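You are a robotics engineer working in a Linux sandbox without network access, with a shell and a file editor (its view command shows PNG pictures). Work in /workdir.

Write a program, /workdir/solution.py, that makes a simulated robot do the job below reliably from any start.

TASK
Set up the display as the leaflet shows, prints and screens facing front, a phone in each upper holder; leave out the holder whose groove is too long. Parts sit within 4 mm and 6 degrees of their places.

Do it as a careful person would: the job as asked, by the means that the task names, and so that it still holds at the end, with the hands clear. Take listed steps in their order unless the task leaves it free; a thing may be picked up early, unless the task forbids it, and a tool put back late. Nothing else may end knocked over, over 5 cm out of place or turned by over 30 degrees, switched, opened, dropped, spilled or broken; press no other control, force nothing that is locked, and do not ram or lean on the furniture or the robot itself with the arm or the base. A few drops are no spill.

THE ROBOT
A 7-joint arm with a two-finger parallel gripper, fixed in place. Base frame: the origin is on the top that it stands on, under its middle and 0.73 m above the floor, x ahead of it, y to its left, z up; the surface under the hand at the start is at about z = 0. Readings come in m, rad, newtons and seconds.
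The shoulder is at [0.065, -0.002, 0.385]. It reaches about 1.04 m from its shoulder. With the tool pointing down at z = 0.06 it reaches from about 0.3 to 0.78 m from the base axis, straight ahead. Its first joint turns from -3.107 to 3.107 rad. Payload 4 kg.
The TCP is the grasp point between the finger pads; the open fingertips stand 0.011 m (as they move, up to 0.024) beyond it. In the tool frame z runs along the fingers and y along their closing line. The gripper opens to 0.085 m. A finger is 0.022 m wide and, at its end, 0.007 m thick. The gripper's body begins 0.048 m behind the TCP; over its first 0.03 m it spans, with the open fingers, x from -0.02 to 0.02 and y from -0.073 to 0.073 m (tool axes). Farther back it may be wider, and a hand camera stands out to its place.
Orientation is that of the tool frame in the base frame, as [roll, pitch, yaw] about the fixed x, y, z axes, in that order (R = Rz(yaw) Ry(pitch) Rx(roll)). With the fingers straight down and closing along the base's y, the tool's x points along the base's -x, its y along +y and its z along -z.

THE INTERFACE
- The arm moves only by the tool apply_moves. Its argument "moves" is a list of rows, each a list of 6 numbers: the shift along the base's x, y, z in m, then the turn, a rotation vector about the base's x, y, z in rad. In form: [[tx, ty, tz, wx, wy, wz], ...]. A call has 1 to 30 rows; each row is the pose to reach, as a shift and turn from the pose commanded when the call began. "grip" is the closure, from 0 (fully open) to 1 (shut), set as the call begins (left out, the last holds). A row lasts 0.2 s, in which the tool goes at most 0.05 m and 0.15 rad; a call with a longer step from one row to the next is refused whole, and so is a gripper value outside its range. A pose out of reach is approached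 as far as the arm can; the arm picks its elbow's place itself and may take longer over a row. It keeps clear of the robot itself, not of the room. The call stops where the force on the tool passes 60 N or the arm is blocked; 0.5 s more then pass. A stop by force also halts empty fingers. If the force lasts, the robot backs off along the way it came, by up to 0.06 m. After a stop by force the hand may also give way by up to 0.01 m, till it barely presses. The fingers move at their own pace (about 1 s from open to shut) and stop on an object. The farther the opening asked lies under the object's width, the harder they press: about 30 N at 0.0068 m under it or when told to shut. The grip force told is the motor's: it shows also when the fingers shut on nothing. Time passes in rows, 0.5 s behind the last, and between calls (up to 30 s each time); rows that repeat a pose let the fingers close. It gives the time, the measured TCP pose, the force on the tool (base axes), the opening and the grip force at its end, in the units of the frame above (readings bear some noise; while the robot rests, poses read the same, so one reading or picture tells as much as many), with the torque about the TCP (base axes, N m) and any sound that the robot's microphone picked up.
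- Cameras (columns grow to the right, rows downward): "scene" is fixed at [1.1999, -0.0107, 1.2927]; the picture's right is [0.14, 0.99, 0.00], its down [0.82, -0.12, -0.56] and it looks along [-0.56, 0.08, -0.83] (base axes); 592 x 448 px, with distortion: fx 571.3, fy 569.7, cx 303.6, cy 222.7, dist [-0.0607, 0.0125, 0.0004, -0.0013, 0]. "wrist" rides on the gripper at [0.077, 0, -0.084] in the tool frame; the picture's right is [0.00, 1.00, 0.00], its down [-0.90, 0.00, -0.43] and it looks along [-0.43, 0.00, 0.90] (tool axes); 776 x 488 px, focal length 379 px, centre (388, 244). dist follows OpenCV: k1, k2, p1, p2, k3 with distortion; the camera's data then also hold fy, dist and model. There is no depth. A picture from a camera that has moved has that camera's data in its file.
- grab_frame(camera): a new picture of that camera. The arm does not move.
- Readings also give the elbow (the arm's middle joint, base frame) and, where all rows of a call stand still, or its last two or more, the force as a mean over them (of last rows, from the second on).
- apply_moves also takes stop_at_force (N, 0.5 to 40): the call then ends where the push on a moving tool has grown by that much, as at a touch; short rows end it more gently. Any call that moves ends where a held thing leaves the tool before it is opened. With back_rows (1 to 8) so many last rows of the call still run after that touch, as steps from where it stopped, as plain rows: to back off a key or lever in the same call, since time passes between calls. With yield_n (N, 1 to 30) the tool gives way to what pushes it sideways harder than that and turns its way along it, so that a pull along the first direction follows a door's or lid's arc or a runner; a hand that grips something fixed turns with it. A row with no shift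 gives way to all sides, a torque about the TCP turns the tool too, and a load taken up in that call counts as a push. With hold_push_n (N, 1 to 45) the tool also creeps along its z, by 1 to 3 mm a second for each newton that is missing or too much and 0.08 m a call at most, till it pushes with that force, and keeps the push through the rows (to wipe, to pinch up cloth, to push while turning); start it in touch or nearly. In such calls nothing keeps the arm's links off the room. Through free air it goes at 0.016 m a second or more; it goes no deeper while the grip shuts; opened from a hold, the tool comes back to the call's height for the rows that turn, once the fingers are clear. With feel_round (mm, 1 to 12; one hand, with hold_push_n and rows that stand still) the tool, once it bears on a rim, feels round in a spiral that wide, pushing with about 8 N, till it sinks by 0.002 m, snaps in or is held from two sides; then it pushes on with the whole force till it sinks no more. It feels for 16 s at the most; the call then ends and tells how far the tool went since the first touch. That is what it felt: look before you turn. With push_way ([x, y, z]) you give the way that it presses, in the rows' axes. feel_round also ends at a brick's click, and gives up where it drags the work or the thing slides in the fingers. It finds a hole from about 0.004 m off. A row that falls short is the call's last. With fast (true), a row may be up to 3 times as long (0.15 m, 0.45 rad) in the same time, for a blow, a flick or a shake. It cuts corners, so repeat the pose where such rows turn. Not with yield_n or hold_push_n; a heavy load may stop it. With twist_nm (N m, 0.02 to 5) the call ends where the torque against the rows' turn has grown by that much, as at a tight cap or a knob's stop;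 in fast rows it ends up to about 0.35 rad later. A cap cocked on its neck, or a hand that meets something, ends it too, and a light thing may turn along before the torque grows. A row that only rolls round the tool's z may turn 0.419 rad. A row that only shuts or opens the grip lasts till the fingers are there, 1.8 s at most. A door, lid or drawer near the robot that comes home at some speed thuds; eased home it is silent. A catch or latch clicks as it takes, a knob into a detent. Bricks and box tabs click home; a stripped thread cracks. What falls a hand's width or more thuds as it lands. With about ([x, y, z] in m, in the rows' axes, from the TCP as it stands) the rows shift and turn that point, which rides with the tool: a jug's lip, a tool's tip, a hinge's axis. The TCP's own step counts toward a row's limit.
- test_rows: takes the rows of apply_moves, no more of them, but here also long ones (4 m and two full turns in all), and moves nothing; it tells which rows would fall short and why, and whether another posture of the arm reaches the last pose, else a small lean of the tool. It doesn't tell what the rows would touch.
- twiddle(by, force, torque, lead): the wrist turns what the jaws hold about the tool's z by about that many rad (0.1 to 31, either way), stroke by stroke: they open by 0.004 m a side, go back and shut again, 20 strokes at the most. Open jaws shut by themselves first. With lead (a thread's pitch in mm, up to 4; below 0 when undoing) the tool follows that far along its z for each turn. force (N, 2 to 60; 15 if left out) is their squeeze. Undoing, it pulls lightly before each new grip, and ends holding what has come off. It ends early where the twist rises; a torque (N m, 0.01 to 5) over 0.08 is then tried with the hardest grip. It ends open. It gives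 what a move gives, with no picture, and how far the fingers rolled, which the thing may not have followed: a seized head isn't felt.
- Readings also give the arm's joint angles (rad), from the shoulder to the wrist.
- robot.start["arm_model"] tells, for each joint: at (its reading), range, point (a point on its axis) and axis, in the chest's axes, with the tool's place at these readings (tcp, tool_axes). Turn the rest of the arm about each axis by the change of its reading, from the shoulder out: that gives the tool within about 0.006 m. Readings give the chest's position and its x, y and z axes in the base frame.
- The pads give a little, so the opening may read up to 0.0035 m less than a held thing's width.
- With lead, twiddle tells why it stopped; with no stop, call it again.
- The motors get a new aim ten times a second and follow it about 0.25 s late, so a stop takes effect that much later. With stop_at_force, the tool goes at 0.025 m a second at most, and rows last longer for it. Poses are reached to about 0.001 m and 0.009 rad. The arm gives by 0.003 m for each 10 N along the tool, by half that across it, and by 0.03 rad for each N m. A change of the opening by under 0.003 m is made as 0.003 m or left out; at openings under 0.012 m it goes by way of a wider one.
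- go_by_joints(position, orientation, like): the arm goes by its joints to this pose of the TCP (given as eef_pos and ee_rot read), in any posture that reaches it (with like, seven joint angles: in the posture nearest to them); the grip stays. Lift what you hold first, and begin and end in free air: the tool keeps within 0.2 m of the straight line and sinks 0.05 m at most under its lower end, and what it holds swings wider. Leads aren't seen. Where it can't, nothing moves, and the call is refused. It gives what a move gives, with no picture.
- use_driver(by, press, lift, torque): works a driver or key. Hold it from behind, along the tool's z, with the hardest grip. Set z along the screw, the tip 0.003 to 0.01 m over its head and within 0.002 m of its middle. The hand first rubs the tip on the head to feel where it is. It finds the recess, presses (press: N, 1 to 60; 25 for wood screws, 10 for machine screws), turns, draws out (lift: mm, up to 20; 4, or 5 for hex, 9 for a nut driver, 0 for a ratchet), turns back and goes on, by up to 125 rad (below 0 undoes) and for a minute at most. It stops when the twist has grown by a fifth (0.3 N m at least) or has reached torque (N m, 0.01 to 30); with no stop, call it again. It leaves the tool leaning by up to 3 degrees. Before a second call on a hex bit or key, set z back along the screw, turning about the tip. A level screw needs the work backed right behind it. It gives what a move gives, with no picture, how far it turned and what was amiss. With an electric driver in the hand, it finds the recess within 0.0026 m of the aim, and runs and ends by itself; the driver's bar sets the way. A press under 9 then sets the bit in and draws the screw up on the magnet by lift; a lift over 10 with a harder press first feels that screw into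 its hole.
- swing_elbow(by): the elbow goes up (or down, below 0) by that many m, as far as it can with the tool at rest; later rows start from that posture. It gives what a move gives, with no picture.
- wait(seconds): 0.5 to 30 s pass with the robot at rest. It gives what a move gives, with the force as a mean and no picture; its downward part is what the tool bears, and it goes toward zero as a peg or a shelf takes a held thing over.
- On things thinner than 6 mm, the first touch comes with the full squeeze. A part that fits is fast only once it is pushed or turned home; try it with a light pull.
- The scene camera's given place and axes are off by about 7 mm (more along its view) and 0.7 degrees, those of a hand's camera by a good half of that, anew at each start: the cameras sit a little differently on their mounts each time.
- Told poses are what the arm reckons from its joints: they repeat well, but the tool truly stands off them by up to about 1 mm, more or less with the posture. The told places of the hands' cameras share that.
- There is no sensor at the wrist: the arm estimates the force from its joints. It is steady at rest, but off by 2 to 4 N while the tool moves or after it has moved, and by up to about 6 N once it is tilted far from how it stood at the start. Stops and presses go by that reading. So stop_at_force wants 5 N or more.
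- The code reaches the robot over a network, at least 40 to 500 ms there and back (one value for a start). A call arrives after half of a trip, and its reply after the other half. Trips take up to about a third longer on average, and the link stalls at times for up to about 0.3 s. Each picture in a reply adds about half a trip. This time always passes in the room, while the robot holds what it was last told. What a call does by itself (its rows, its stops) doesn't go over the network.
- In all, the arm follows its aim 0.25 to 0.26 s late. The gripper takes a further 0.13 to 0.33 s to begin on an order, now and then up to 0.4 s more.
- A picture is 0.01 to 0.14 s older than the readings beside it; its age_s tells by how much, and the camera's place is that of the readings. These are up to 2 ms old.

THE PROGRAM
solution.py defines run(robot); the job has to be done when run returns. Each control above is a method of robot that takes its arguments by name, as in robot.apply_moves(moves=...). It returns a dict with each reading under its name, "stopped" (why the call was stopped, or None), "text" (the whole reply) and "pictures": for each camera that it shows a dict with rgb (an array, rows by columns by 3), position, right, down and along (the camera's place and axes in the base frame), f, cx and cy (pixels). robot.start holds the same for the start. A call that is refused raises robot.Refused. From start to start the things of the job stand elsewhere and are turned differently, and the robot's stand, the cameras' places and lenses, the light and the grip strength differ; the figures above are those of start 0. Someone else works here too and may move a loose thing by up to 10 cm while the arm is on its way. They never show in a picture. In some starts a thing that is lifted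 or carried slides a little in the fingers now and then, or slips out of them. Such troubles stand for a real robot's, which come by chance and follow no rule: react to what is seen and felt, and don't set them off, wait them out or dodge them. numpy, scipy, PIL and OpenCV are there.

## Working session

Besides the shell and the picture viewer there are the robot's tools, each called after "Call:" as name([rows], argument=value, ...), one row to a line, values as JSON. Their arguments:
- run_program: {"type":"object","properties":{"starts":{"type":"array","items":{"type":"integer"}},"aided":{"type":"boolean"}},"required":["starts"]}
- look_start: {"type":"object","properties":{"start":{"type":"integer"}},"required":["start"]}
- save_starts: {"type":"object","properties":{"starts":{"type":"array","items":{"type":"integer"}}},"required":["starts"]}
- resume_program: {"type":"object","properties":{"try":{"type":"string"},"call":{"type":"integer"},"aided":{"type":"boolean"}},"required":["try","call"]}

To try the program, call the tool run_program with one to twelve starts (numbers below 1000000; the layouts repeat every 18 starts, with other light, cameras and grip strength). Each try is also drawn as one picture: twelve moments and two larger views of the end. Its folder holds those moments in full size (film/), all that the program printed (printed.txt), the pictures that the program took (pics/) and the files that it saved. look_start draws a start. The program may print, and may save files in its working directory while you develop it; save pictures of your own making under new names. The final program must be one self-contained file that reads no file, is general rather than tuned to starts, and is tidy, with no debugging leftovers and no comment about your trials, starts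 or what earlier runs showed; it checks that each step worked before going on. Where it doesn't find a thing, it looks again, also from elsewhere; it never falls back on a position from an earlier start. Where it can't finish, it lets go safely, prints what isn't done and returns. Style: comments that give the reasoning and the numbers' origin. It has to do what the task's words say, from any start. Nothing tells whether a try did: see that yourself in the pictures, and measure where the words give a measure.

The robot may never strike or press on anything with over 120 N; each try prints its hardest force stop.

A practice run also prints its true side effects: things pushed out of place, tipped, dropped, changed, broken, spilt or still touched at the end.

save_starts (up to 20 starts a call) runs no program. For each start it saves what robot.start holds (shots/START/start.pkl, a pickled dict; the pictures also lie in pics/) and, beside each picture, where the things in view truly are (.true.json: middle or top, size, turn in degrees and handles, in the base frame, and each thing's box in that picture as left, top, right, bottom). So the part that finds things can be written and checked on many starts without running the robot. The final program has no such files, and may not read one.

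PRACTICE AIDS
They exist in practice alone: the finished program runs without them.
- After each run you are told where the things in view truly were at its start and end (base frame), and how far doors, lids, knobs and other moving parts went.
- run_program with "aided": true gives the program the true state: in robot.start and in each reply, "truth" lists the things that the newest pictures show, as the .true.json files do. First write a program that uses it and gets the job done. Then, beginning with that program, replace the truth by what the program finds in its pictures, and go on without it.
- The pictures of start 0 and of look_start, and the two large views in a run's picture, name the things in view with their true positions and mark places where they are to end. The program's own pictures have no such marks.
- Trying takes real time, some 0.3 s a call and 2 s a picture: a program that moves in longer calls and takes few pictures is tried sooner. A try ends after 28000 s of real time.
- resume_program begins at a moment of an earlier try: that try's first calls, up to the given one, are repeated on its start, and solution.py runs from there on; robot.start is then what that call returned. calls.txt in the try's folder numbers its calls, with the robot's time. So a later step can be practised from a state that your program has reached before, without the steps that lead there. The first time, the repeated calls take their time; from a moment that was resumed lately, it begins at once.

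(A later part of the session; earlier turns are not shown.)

View /workdir/runs/059_start216/film.png

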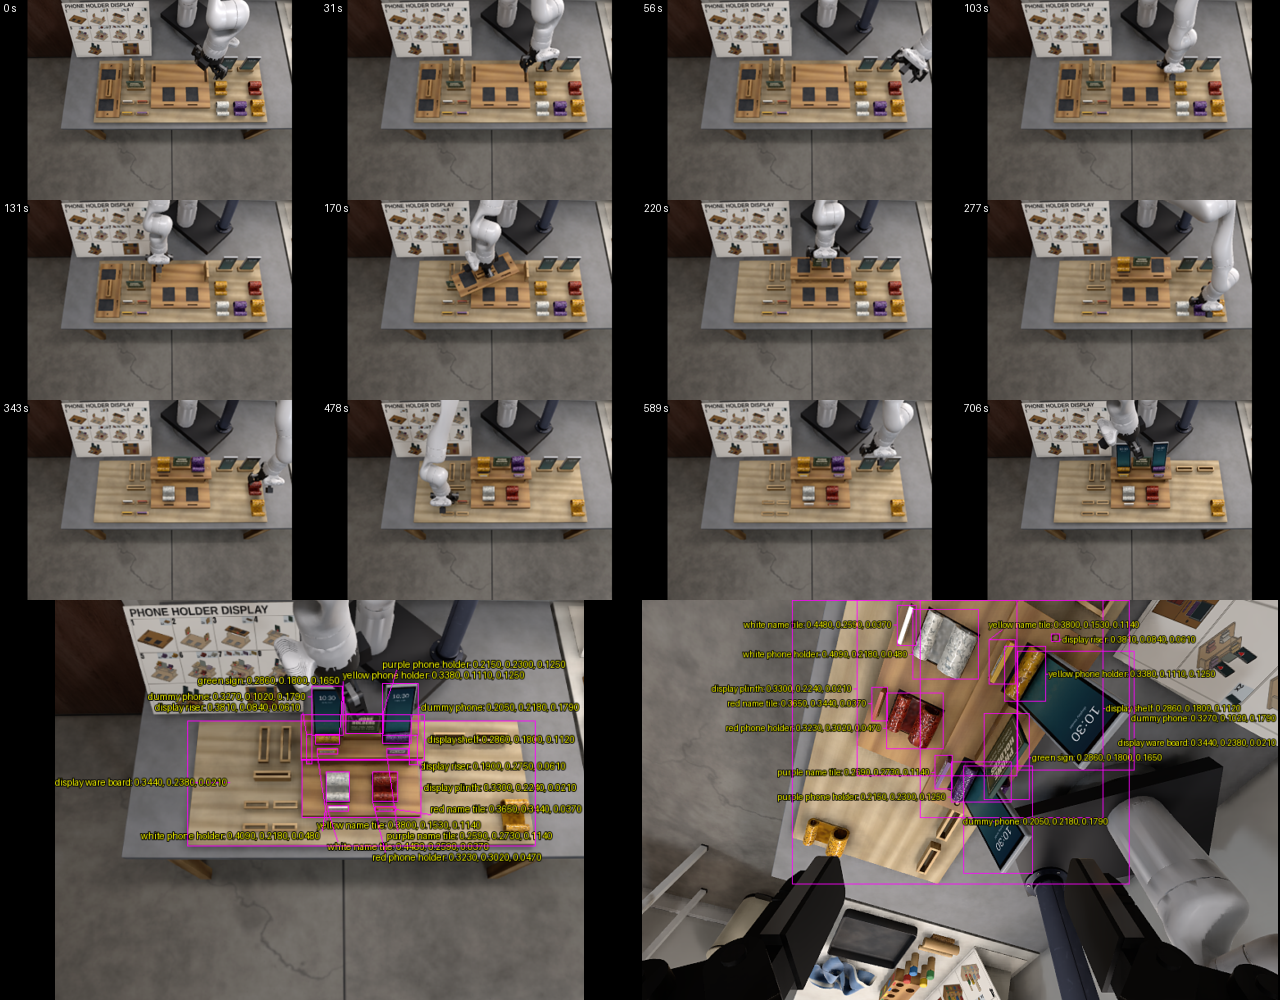

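```bash
cd /workdir/dev; cat > meas059.py <<'EOF'
import re, numpy as np
T = {
212:"display riser middle [0.326, 0.1, 0.061], turned 135.0 degrees; display riser middle [0.135, 0.291, 0.061], turned 135.0 degrees; display shelf middle [0.231, 0.195, 0.112], turned 135.0 degrees; green sign middle [0.231, 0.196, 0.165], turned 135.0 degrees; dummy phone middle [0.272, 0.117, 0.179], turned 136.0 degrees; yellow phone holder middle [0.283, 0.126, 0.125], turned 46.0 degrees; yellow name tile middle [0.324, 0.168, 0.114], turned 135.0 degrees; dummy phone middle [0.15, 0.235, 0.179], turned 135.0 degrees; purple phone holder middle [0.162, 0.245, 0.125], turned 45.0 degrees; purple name tile middle [0.203, 0.288, 0.114], turned 135.0 degrees; white phone holder middle [0.353, 0.233, 0.048], turned 45.0 degrees; white name tile middle [0.394, 0.275, 0.037], turned 135.0 degrees; red phone holder middle [0.268, 0.318, 0.047], turned 45.0 degrees; red name tile middle [0.309, 0.359, 0.037], turned 135.0 degrees; display plinth middle [0.275, 0.24, 0.021], turned 135.0 degrees",
213:"display riser middle [0.228, -0.16, 0.061], turned 90.0 degrees; display riser middle [0.228, 0.11, 0.061], turned 90.0 degrees; display shelf middle [0.228, -0.026, 0.112], turned 90.0 degrees; green sign middle [0.229, -0.025, 0.165], turned 90.0 degrees; dummy phone middle [0.2, -0.111, 0.179], turned 91.0 degrees; yellow phone holder middle [0.215, -0.111, 0.125], turned 1.0 degrees; yellow name tile middle [0.275, -0.11, 0.114], turned 90.0 degrees; dummy phone middle [0.2, 0.06, 0.179], turned 89.0 degrees; purple phone holder middle [0.216, 0.059, 0.125], turned -1.0 degrees; purple name tile middle [0.275, 0.06, 0.114], turned 90.0 degrees; white phone holder middle [0.343, -0.085, 0.048],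 turned 0.0 degrees; white name tile middle [0.4, -0.085, 0.037], turned 90.0 degrees; red phone holder middle [0.341, 0.035, 0.047], turned 0.0 degrees; red name tile middle [0.4, 0.035, 0.037], turned 91.0 degrees; display plinth middle [0.292, -0.025, 0.021], turned 90.0 degrees",
214:"display riser middle [0.326, 0.1, 0.061], turned 135.0 degrees; display shelf middle [0.231, 0.197, 0.112], turned 135.0 degrees; green sign middle [0.231, 0.197, 0.165], turned 135.0 degrees; dummy phone middle [0.272, 0.118, 0.179], turned 135.0 degrees; yellow phone holder middle [0.282, 0.127, 0.125], turned 45.0 degrees; yellow name tile middle [0.323, 0.169, 0.114], turned 134.0 degrees; dummy phone middle [0.151, 0.238, 0.179], turned 134.0 degrees; purple phone holder middle [0.162, 0.249, 0.125], turned 44.0 degrees; purple name tile middle [0.204, 0.29, 0.114], turned 135.0 degrees; white phone holder middle [0.353, 0.233, 0.048], turned 44.0 degrees; white name tile middle [0.394, 0.275, 0.037], turned 135.0 degrees; red phone holder middle [0.268, 0.318, 0.047], turned 44.0 degrees; red name tile middle [0.309, 0.36, 0.037], turned 135.0 degrees; display plinth middle [0.275, 0.241, 0.021], turned 135.0 degrees",
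215:"display riser middle [0.229, -0.26, 0.061], turned 90.0 degrees; display shelf middle [0.23, -0.125, 0.112], turned 90.0 degrees; green sign middle [0.23, -0.125, 0.165], turned 90.0 degrees; dummy phone middle [0.203, -0.21, 0.179], turned 90.0 degrees; yellow phone holder middle [0.217, -0.211, 0.125], turned 0.0 degrees; yellow name tile middle [0.276, -0.21, 0.114], turned 90.0 degrees; dummy phone middle [0.201, -0.039, 0.179], turned 90.0 degrees; purple phone holder middle [0.217, -0.039, 0.125], turned 0.0 degrees; purple name tile middle [0.276, -0.04, 0.114], turned 90.0 degrees; white phone holder middle [0.343, -0.185, 0.048], turned 0.0 degrees; white name tile middle [0.401, -0.185, 0.037], turned 90.0 degrees; red phone holder middle [0.341, -0.064, 0.047], turned 0.0 degrees; red name tile middle [0.401, -0.065, 0.037], turned 90.0 degrees; display plinth middle [0.292, -0.125, 0.021], turned 90.0 degrees",
216:"display riser middle [0.381, 0.084, 0.061], turned 135.0 degrees; display riser middle [0.19, 0.275, 0.061], turned 135.0 degrees; display shelf middle [0.286, 0.18, 0.112], turned 135.0 degrees; green sign middle [0.286, 0.18, 0.165], turned 135.0 degrees; dummy phone middle [0.327, 0.102, 0.179], turned 135.0 degrees; yellow phone holder middle [0.338, 0.111, 0.125], turned 45.0 degrees; yellow name tile middle [0.38, 0.153, 0.114], turned 135.0 degrees; dummy phone middle [0.205, 0.218, 0.179], turned 139.0 degrees; purple phone holder middle [0.215, 0.23, 0.125], turned 49.0 degrees; purple name tile middle [0.259, 0.273, 0.114], turned 135.0 degrees; white phone holder middle [0.409, 0.218, 0.048], turned 45.0 degrees; white name tile middle [0.448, 0.259, 0.037], turned 135.0 degrees; red phone holder middle [0.323, 0.302, 0.047], turned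 45.0 degrees; red name tile middle [0.365, 0.344, 0.037], turned 135.0 degrees; display plinth middle [0.33, 0.224, 0.021], turned 135.0 degrees",
217:"display riser middle [0.329, 0.103, 0.061], turned 135.0 degrees; display riser middle [0.138, 0.294, 0.061], turned 135.0 degrees; display shelf middle [0.234, 0.198, 0.112], turned 135.0 degrees; green sign middle [0.234, 0.198, 0.165], turned 135.0 degrees; dummy phone middle [0.276, 0.119, 0.179], turned 135.0 degrees; yellow phone holder middle [0.286, 0.129, 0.125], turned 45.0 degrees; yellow name tile middle [0.327, 0.171, 0.114], turned 135.0 degrees; dummy phone middle [0.154, 0.238, 0.179], turned 135.0 degrees; purple phone holder middle [0.165, 0.249, 0.125], turned 45.0 degrees; purple name tile middle [0.207, 0.291, 0.114], turned 135.0 degrees; white phone holder middle [0.356, 0.236, 0.048], turned 45.0 degrees; white name tile middle [0.397, 0.277, 0.037], turned 135.0 degrees; red phone holder middle [0.271, 0.32, 0.047], turned 45.0 degrees; red name tile middle [0.312, 0.361, 0.037], turned 135.0 degrees; display plinth middle [0.278, 0.243, 0.021], turned 135.0 degrees",
}
W={'display riser':(135,63.5,61),'display shelf':(0,63.5,112),'green sign':(0,63.5,165),'dummy phone':(85,90.5,179),
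'yellow phone holder':(85,75.5,125),'purple phone holder':(85,75.5,125),'yellow name tile':(85,17.5,114),'purple name tile':(85,17.5,114),
'white phone holder':(60,-50,48),'red phone holder':(60,-50,47),'white name tile':(60,-108,37),'red name tile':(60,-108,37)}
for s,t in T.items():
    it=[(m[0].strip(),np.array(eval(m[1]))*1000,float(m[2])) for m in re.findall(r'([a-z ]+) middle (\[[^\]]*\]), turned (-?[\d.]+)',t)]
    _,p0,a0=[i for i in it if i[0]=='display plinth'][0]
    a=np.radians(a0); ex=np.array([np.cos(a),np.sin(a)]); ey=np.array([-ex[1],ex[0]])
    out=[]
    for n,p,an in it:
        if n not in W: continue
        d=p[:2]-p0[:2]; x,y=d@ex,d@ey; w=W[n]
        e=np.array([abs(x)-w[0],y-w[1],p[2]-w[2]])
        da=(an-a0+(90 if 'holder' in n else 0)+180)%360-180
        out.append((np.linalg.norm(e),da,n,e.round(1)))
    out.sort(key=lambda o:-o[0])
    print(s,len(out),'worst mm',[(round(o[0],1),o[2],list(o[3])) for o in out[:2]],'worst deg',max(abs(o[1]) for o in out))
EOF
python3 meas059.py; cd /workdir; cmp solution.py runs/059_start216/solution.py && echo same; grep -nE "truth|open\(|pickle|imwrite|\.save\(|np\.load" solution.py | head
```

```text
212 14 worst mm [(np.float64(1.8), 'purple phone holder', [np.float64(-1.6), np.float64(0.9), np.float64(0.0)]), (np.float64(1.4), 'dummy phone', [np.float64(-0.1), np.float64(1.4), np.float64(0.0)])] worst deg 1.0
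213 14 worst mm [(np.float64(1.8), 'dummy phone', [np.float64(1.0), np.float64(1.5), np.float64(0.0)]), (np.float64(1.8), 'yellow phone holder', [np.float64(1.0), np.float64(1.5), np.float64(0.0)])] worst deg 1.0
214 13 worst mm [(np.float64(1.9), 'purple name tile', [np.float64(-0.1), np.float64(-1.9), np.float64(0.0)]), (np.float64(1.4), 'dummy phone', [np.float64(-0.1), np.float64(-1.4), np.float64(0.0)])] worst deg 1.0
215 13 worst mm [(np.float64(1.5), 'yellow name tile', [np.float64(0.0), np.float64(-1.5), np.float64(0.0)]), (np.float64(1.5), 'display shelf', [np.float64(0.0), np.float64(-1.5), np.float64(0.0)])] worst deg 0.0
216 14 worst mm [(np.float64(2.7), 'yellow name tile', [np.float64(0.6), np.float64(-2.7), np.float64(0.0)]), (np.float64(2.3), 'dummy phone', [np.float64(-0.9), np.float64(2.1), np.float64(0.0)])] worst deg 4.0
217 14 worst mm [(np.float64(1.9), 'dummy phone', [np.float64(1.3), np.float64(-1.4), np.float64(0.0)]), (np.float64(1.5), 'purple name tile', [np.float64(-0.9), np.float64(-1.2), np.float64(0.0)])] worst deg 0.0
same
```

```bash
cd /workdir; for d in runs/058_* runs/059_*; do echo "$d: $(tr '\n' '|' < $d/printed.txt)"; done; ls runs/059_start212/pics | tail -6
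```

```text
runs/058_start200: The display is set up.|
runs/058_start201: The display is set up.|
runs/058_start202: The display is set up.|
runs/058_start203: The display is set up.|
runs/058_start204: The display is set up.|
runs/058_start205: The display is set up.|
runs/058_start206: red holder: it slipped out of the fingers|The display is set up.|
runs/058_start207: riser: it slipped out of the fingers|The display is set up.|
runs/058_start208: The display is set up.|
runs/058_start209: The display is set up.|
runs/058_start210: The display is set up.|
runs/058_start211: The display is set up.|
runs/059_start212: sign: it slid in the fingers|The display is set up.|
runs/059_start213: The display is set up.|
runs/059_start214: The display is set up.|
runs/059_start215: The display is set up.|
runs/059_start216: The display is set up.|
runs/059_start217: The display is set up.|
411_wrist.json
411_wrist.png
413_wrist.json
413_wrist.png
415_wrist.json
415_wrist.png
```

View /workdir/runs/058_start206/film.png

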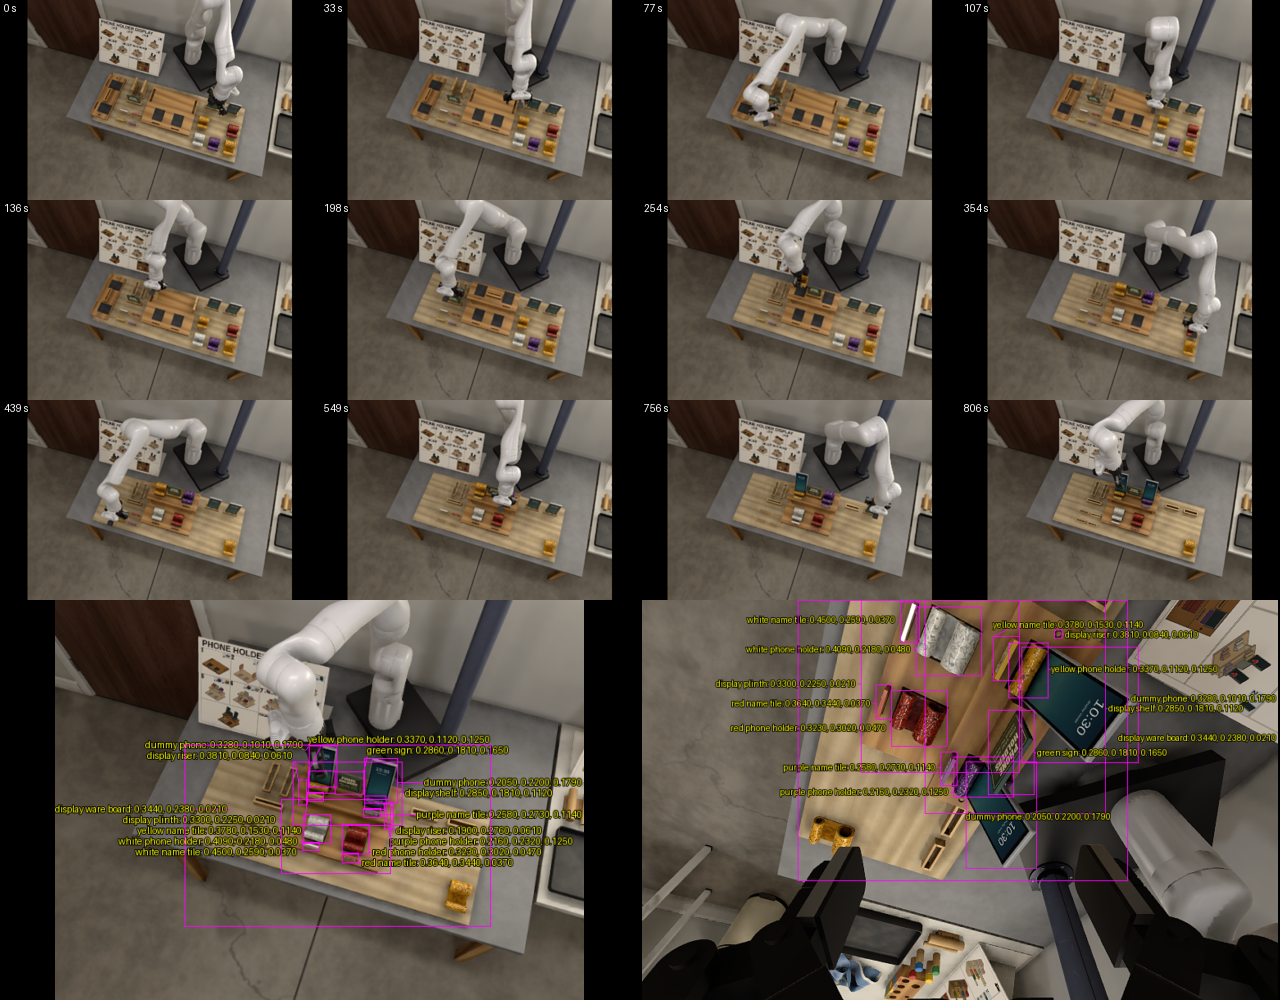

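View /workdir/runs/058_start207/film.png

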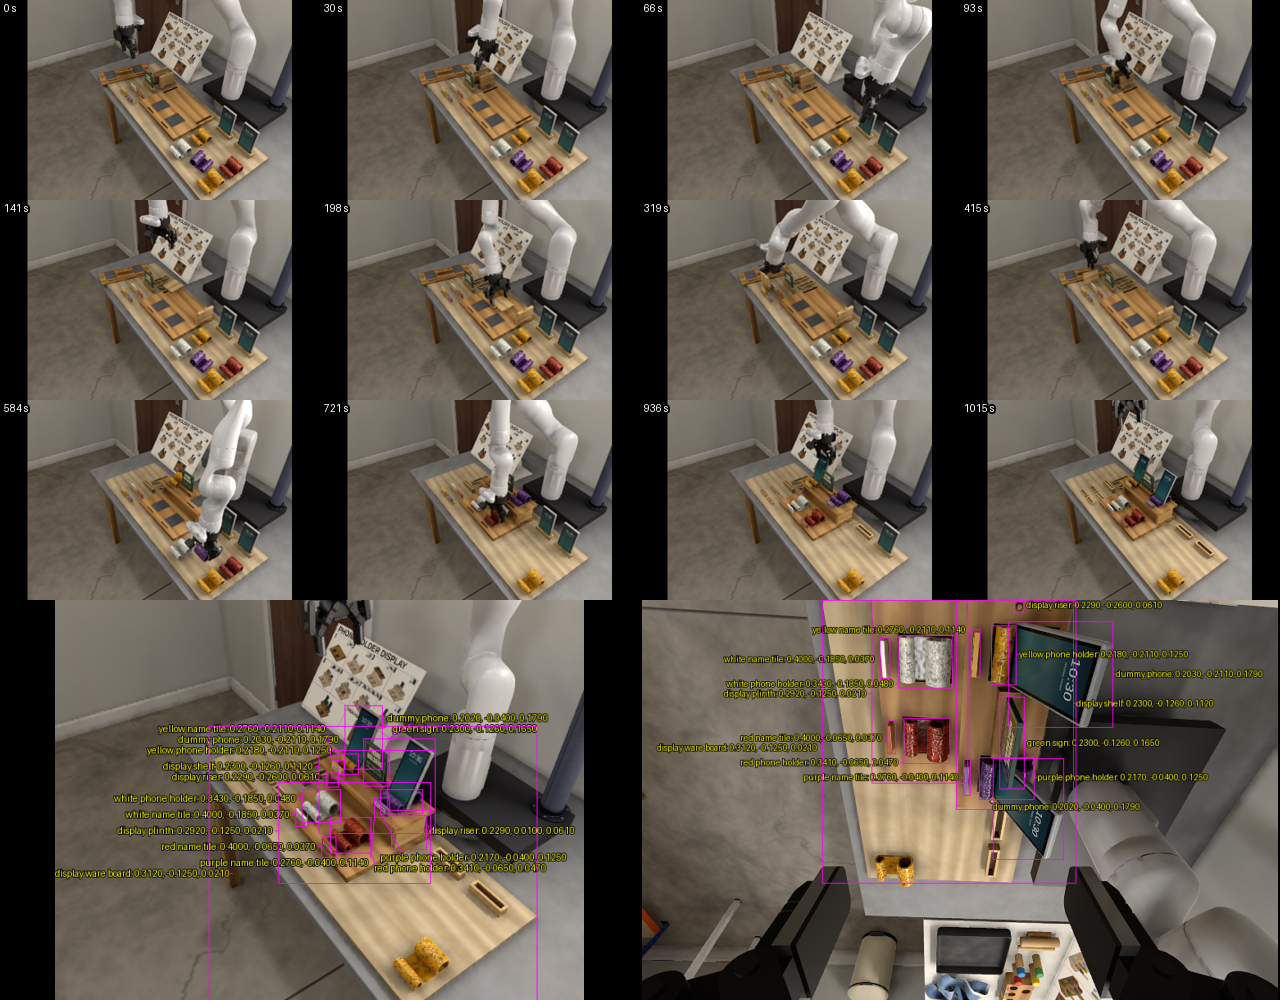

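```bash
cd /workdir; for d in runs/058_start206 runs/058_start207 runs/059_start212; do echo == $d; grep -niE "thud|left the tool|slip|stopped" $d/calls.txt | cut -c1-220 | head -8; done; head -3 runs/058_start206/calls.txt | cut -c1-200
```

```text
== runs/058_start206
== runs/058_start207
== runs/059_start212
1 1.9 s apply_moves
2 3.4 s go_by_joints
3 9.3 s apply_moves
```

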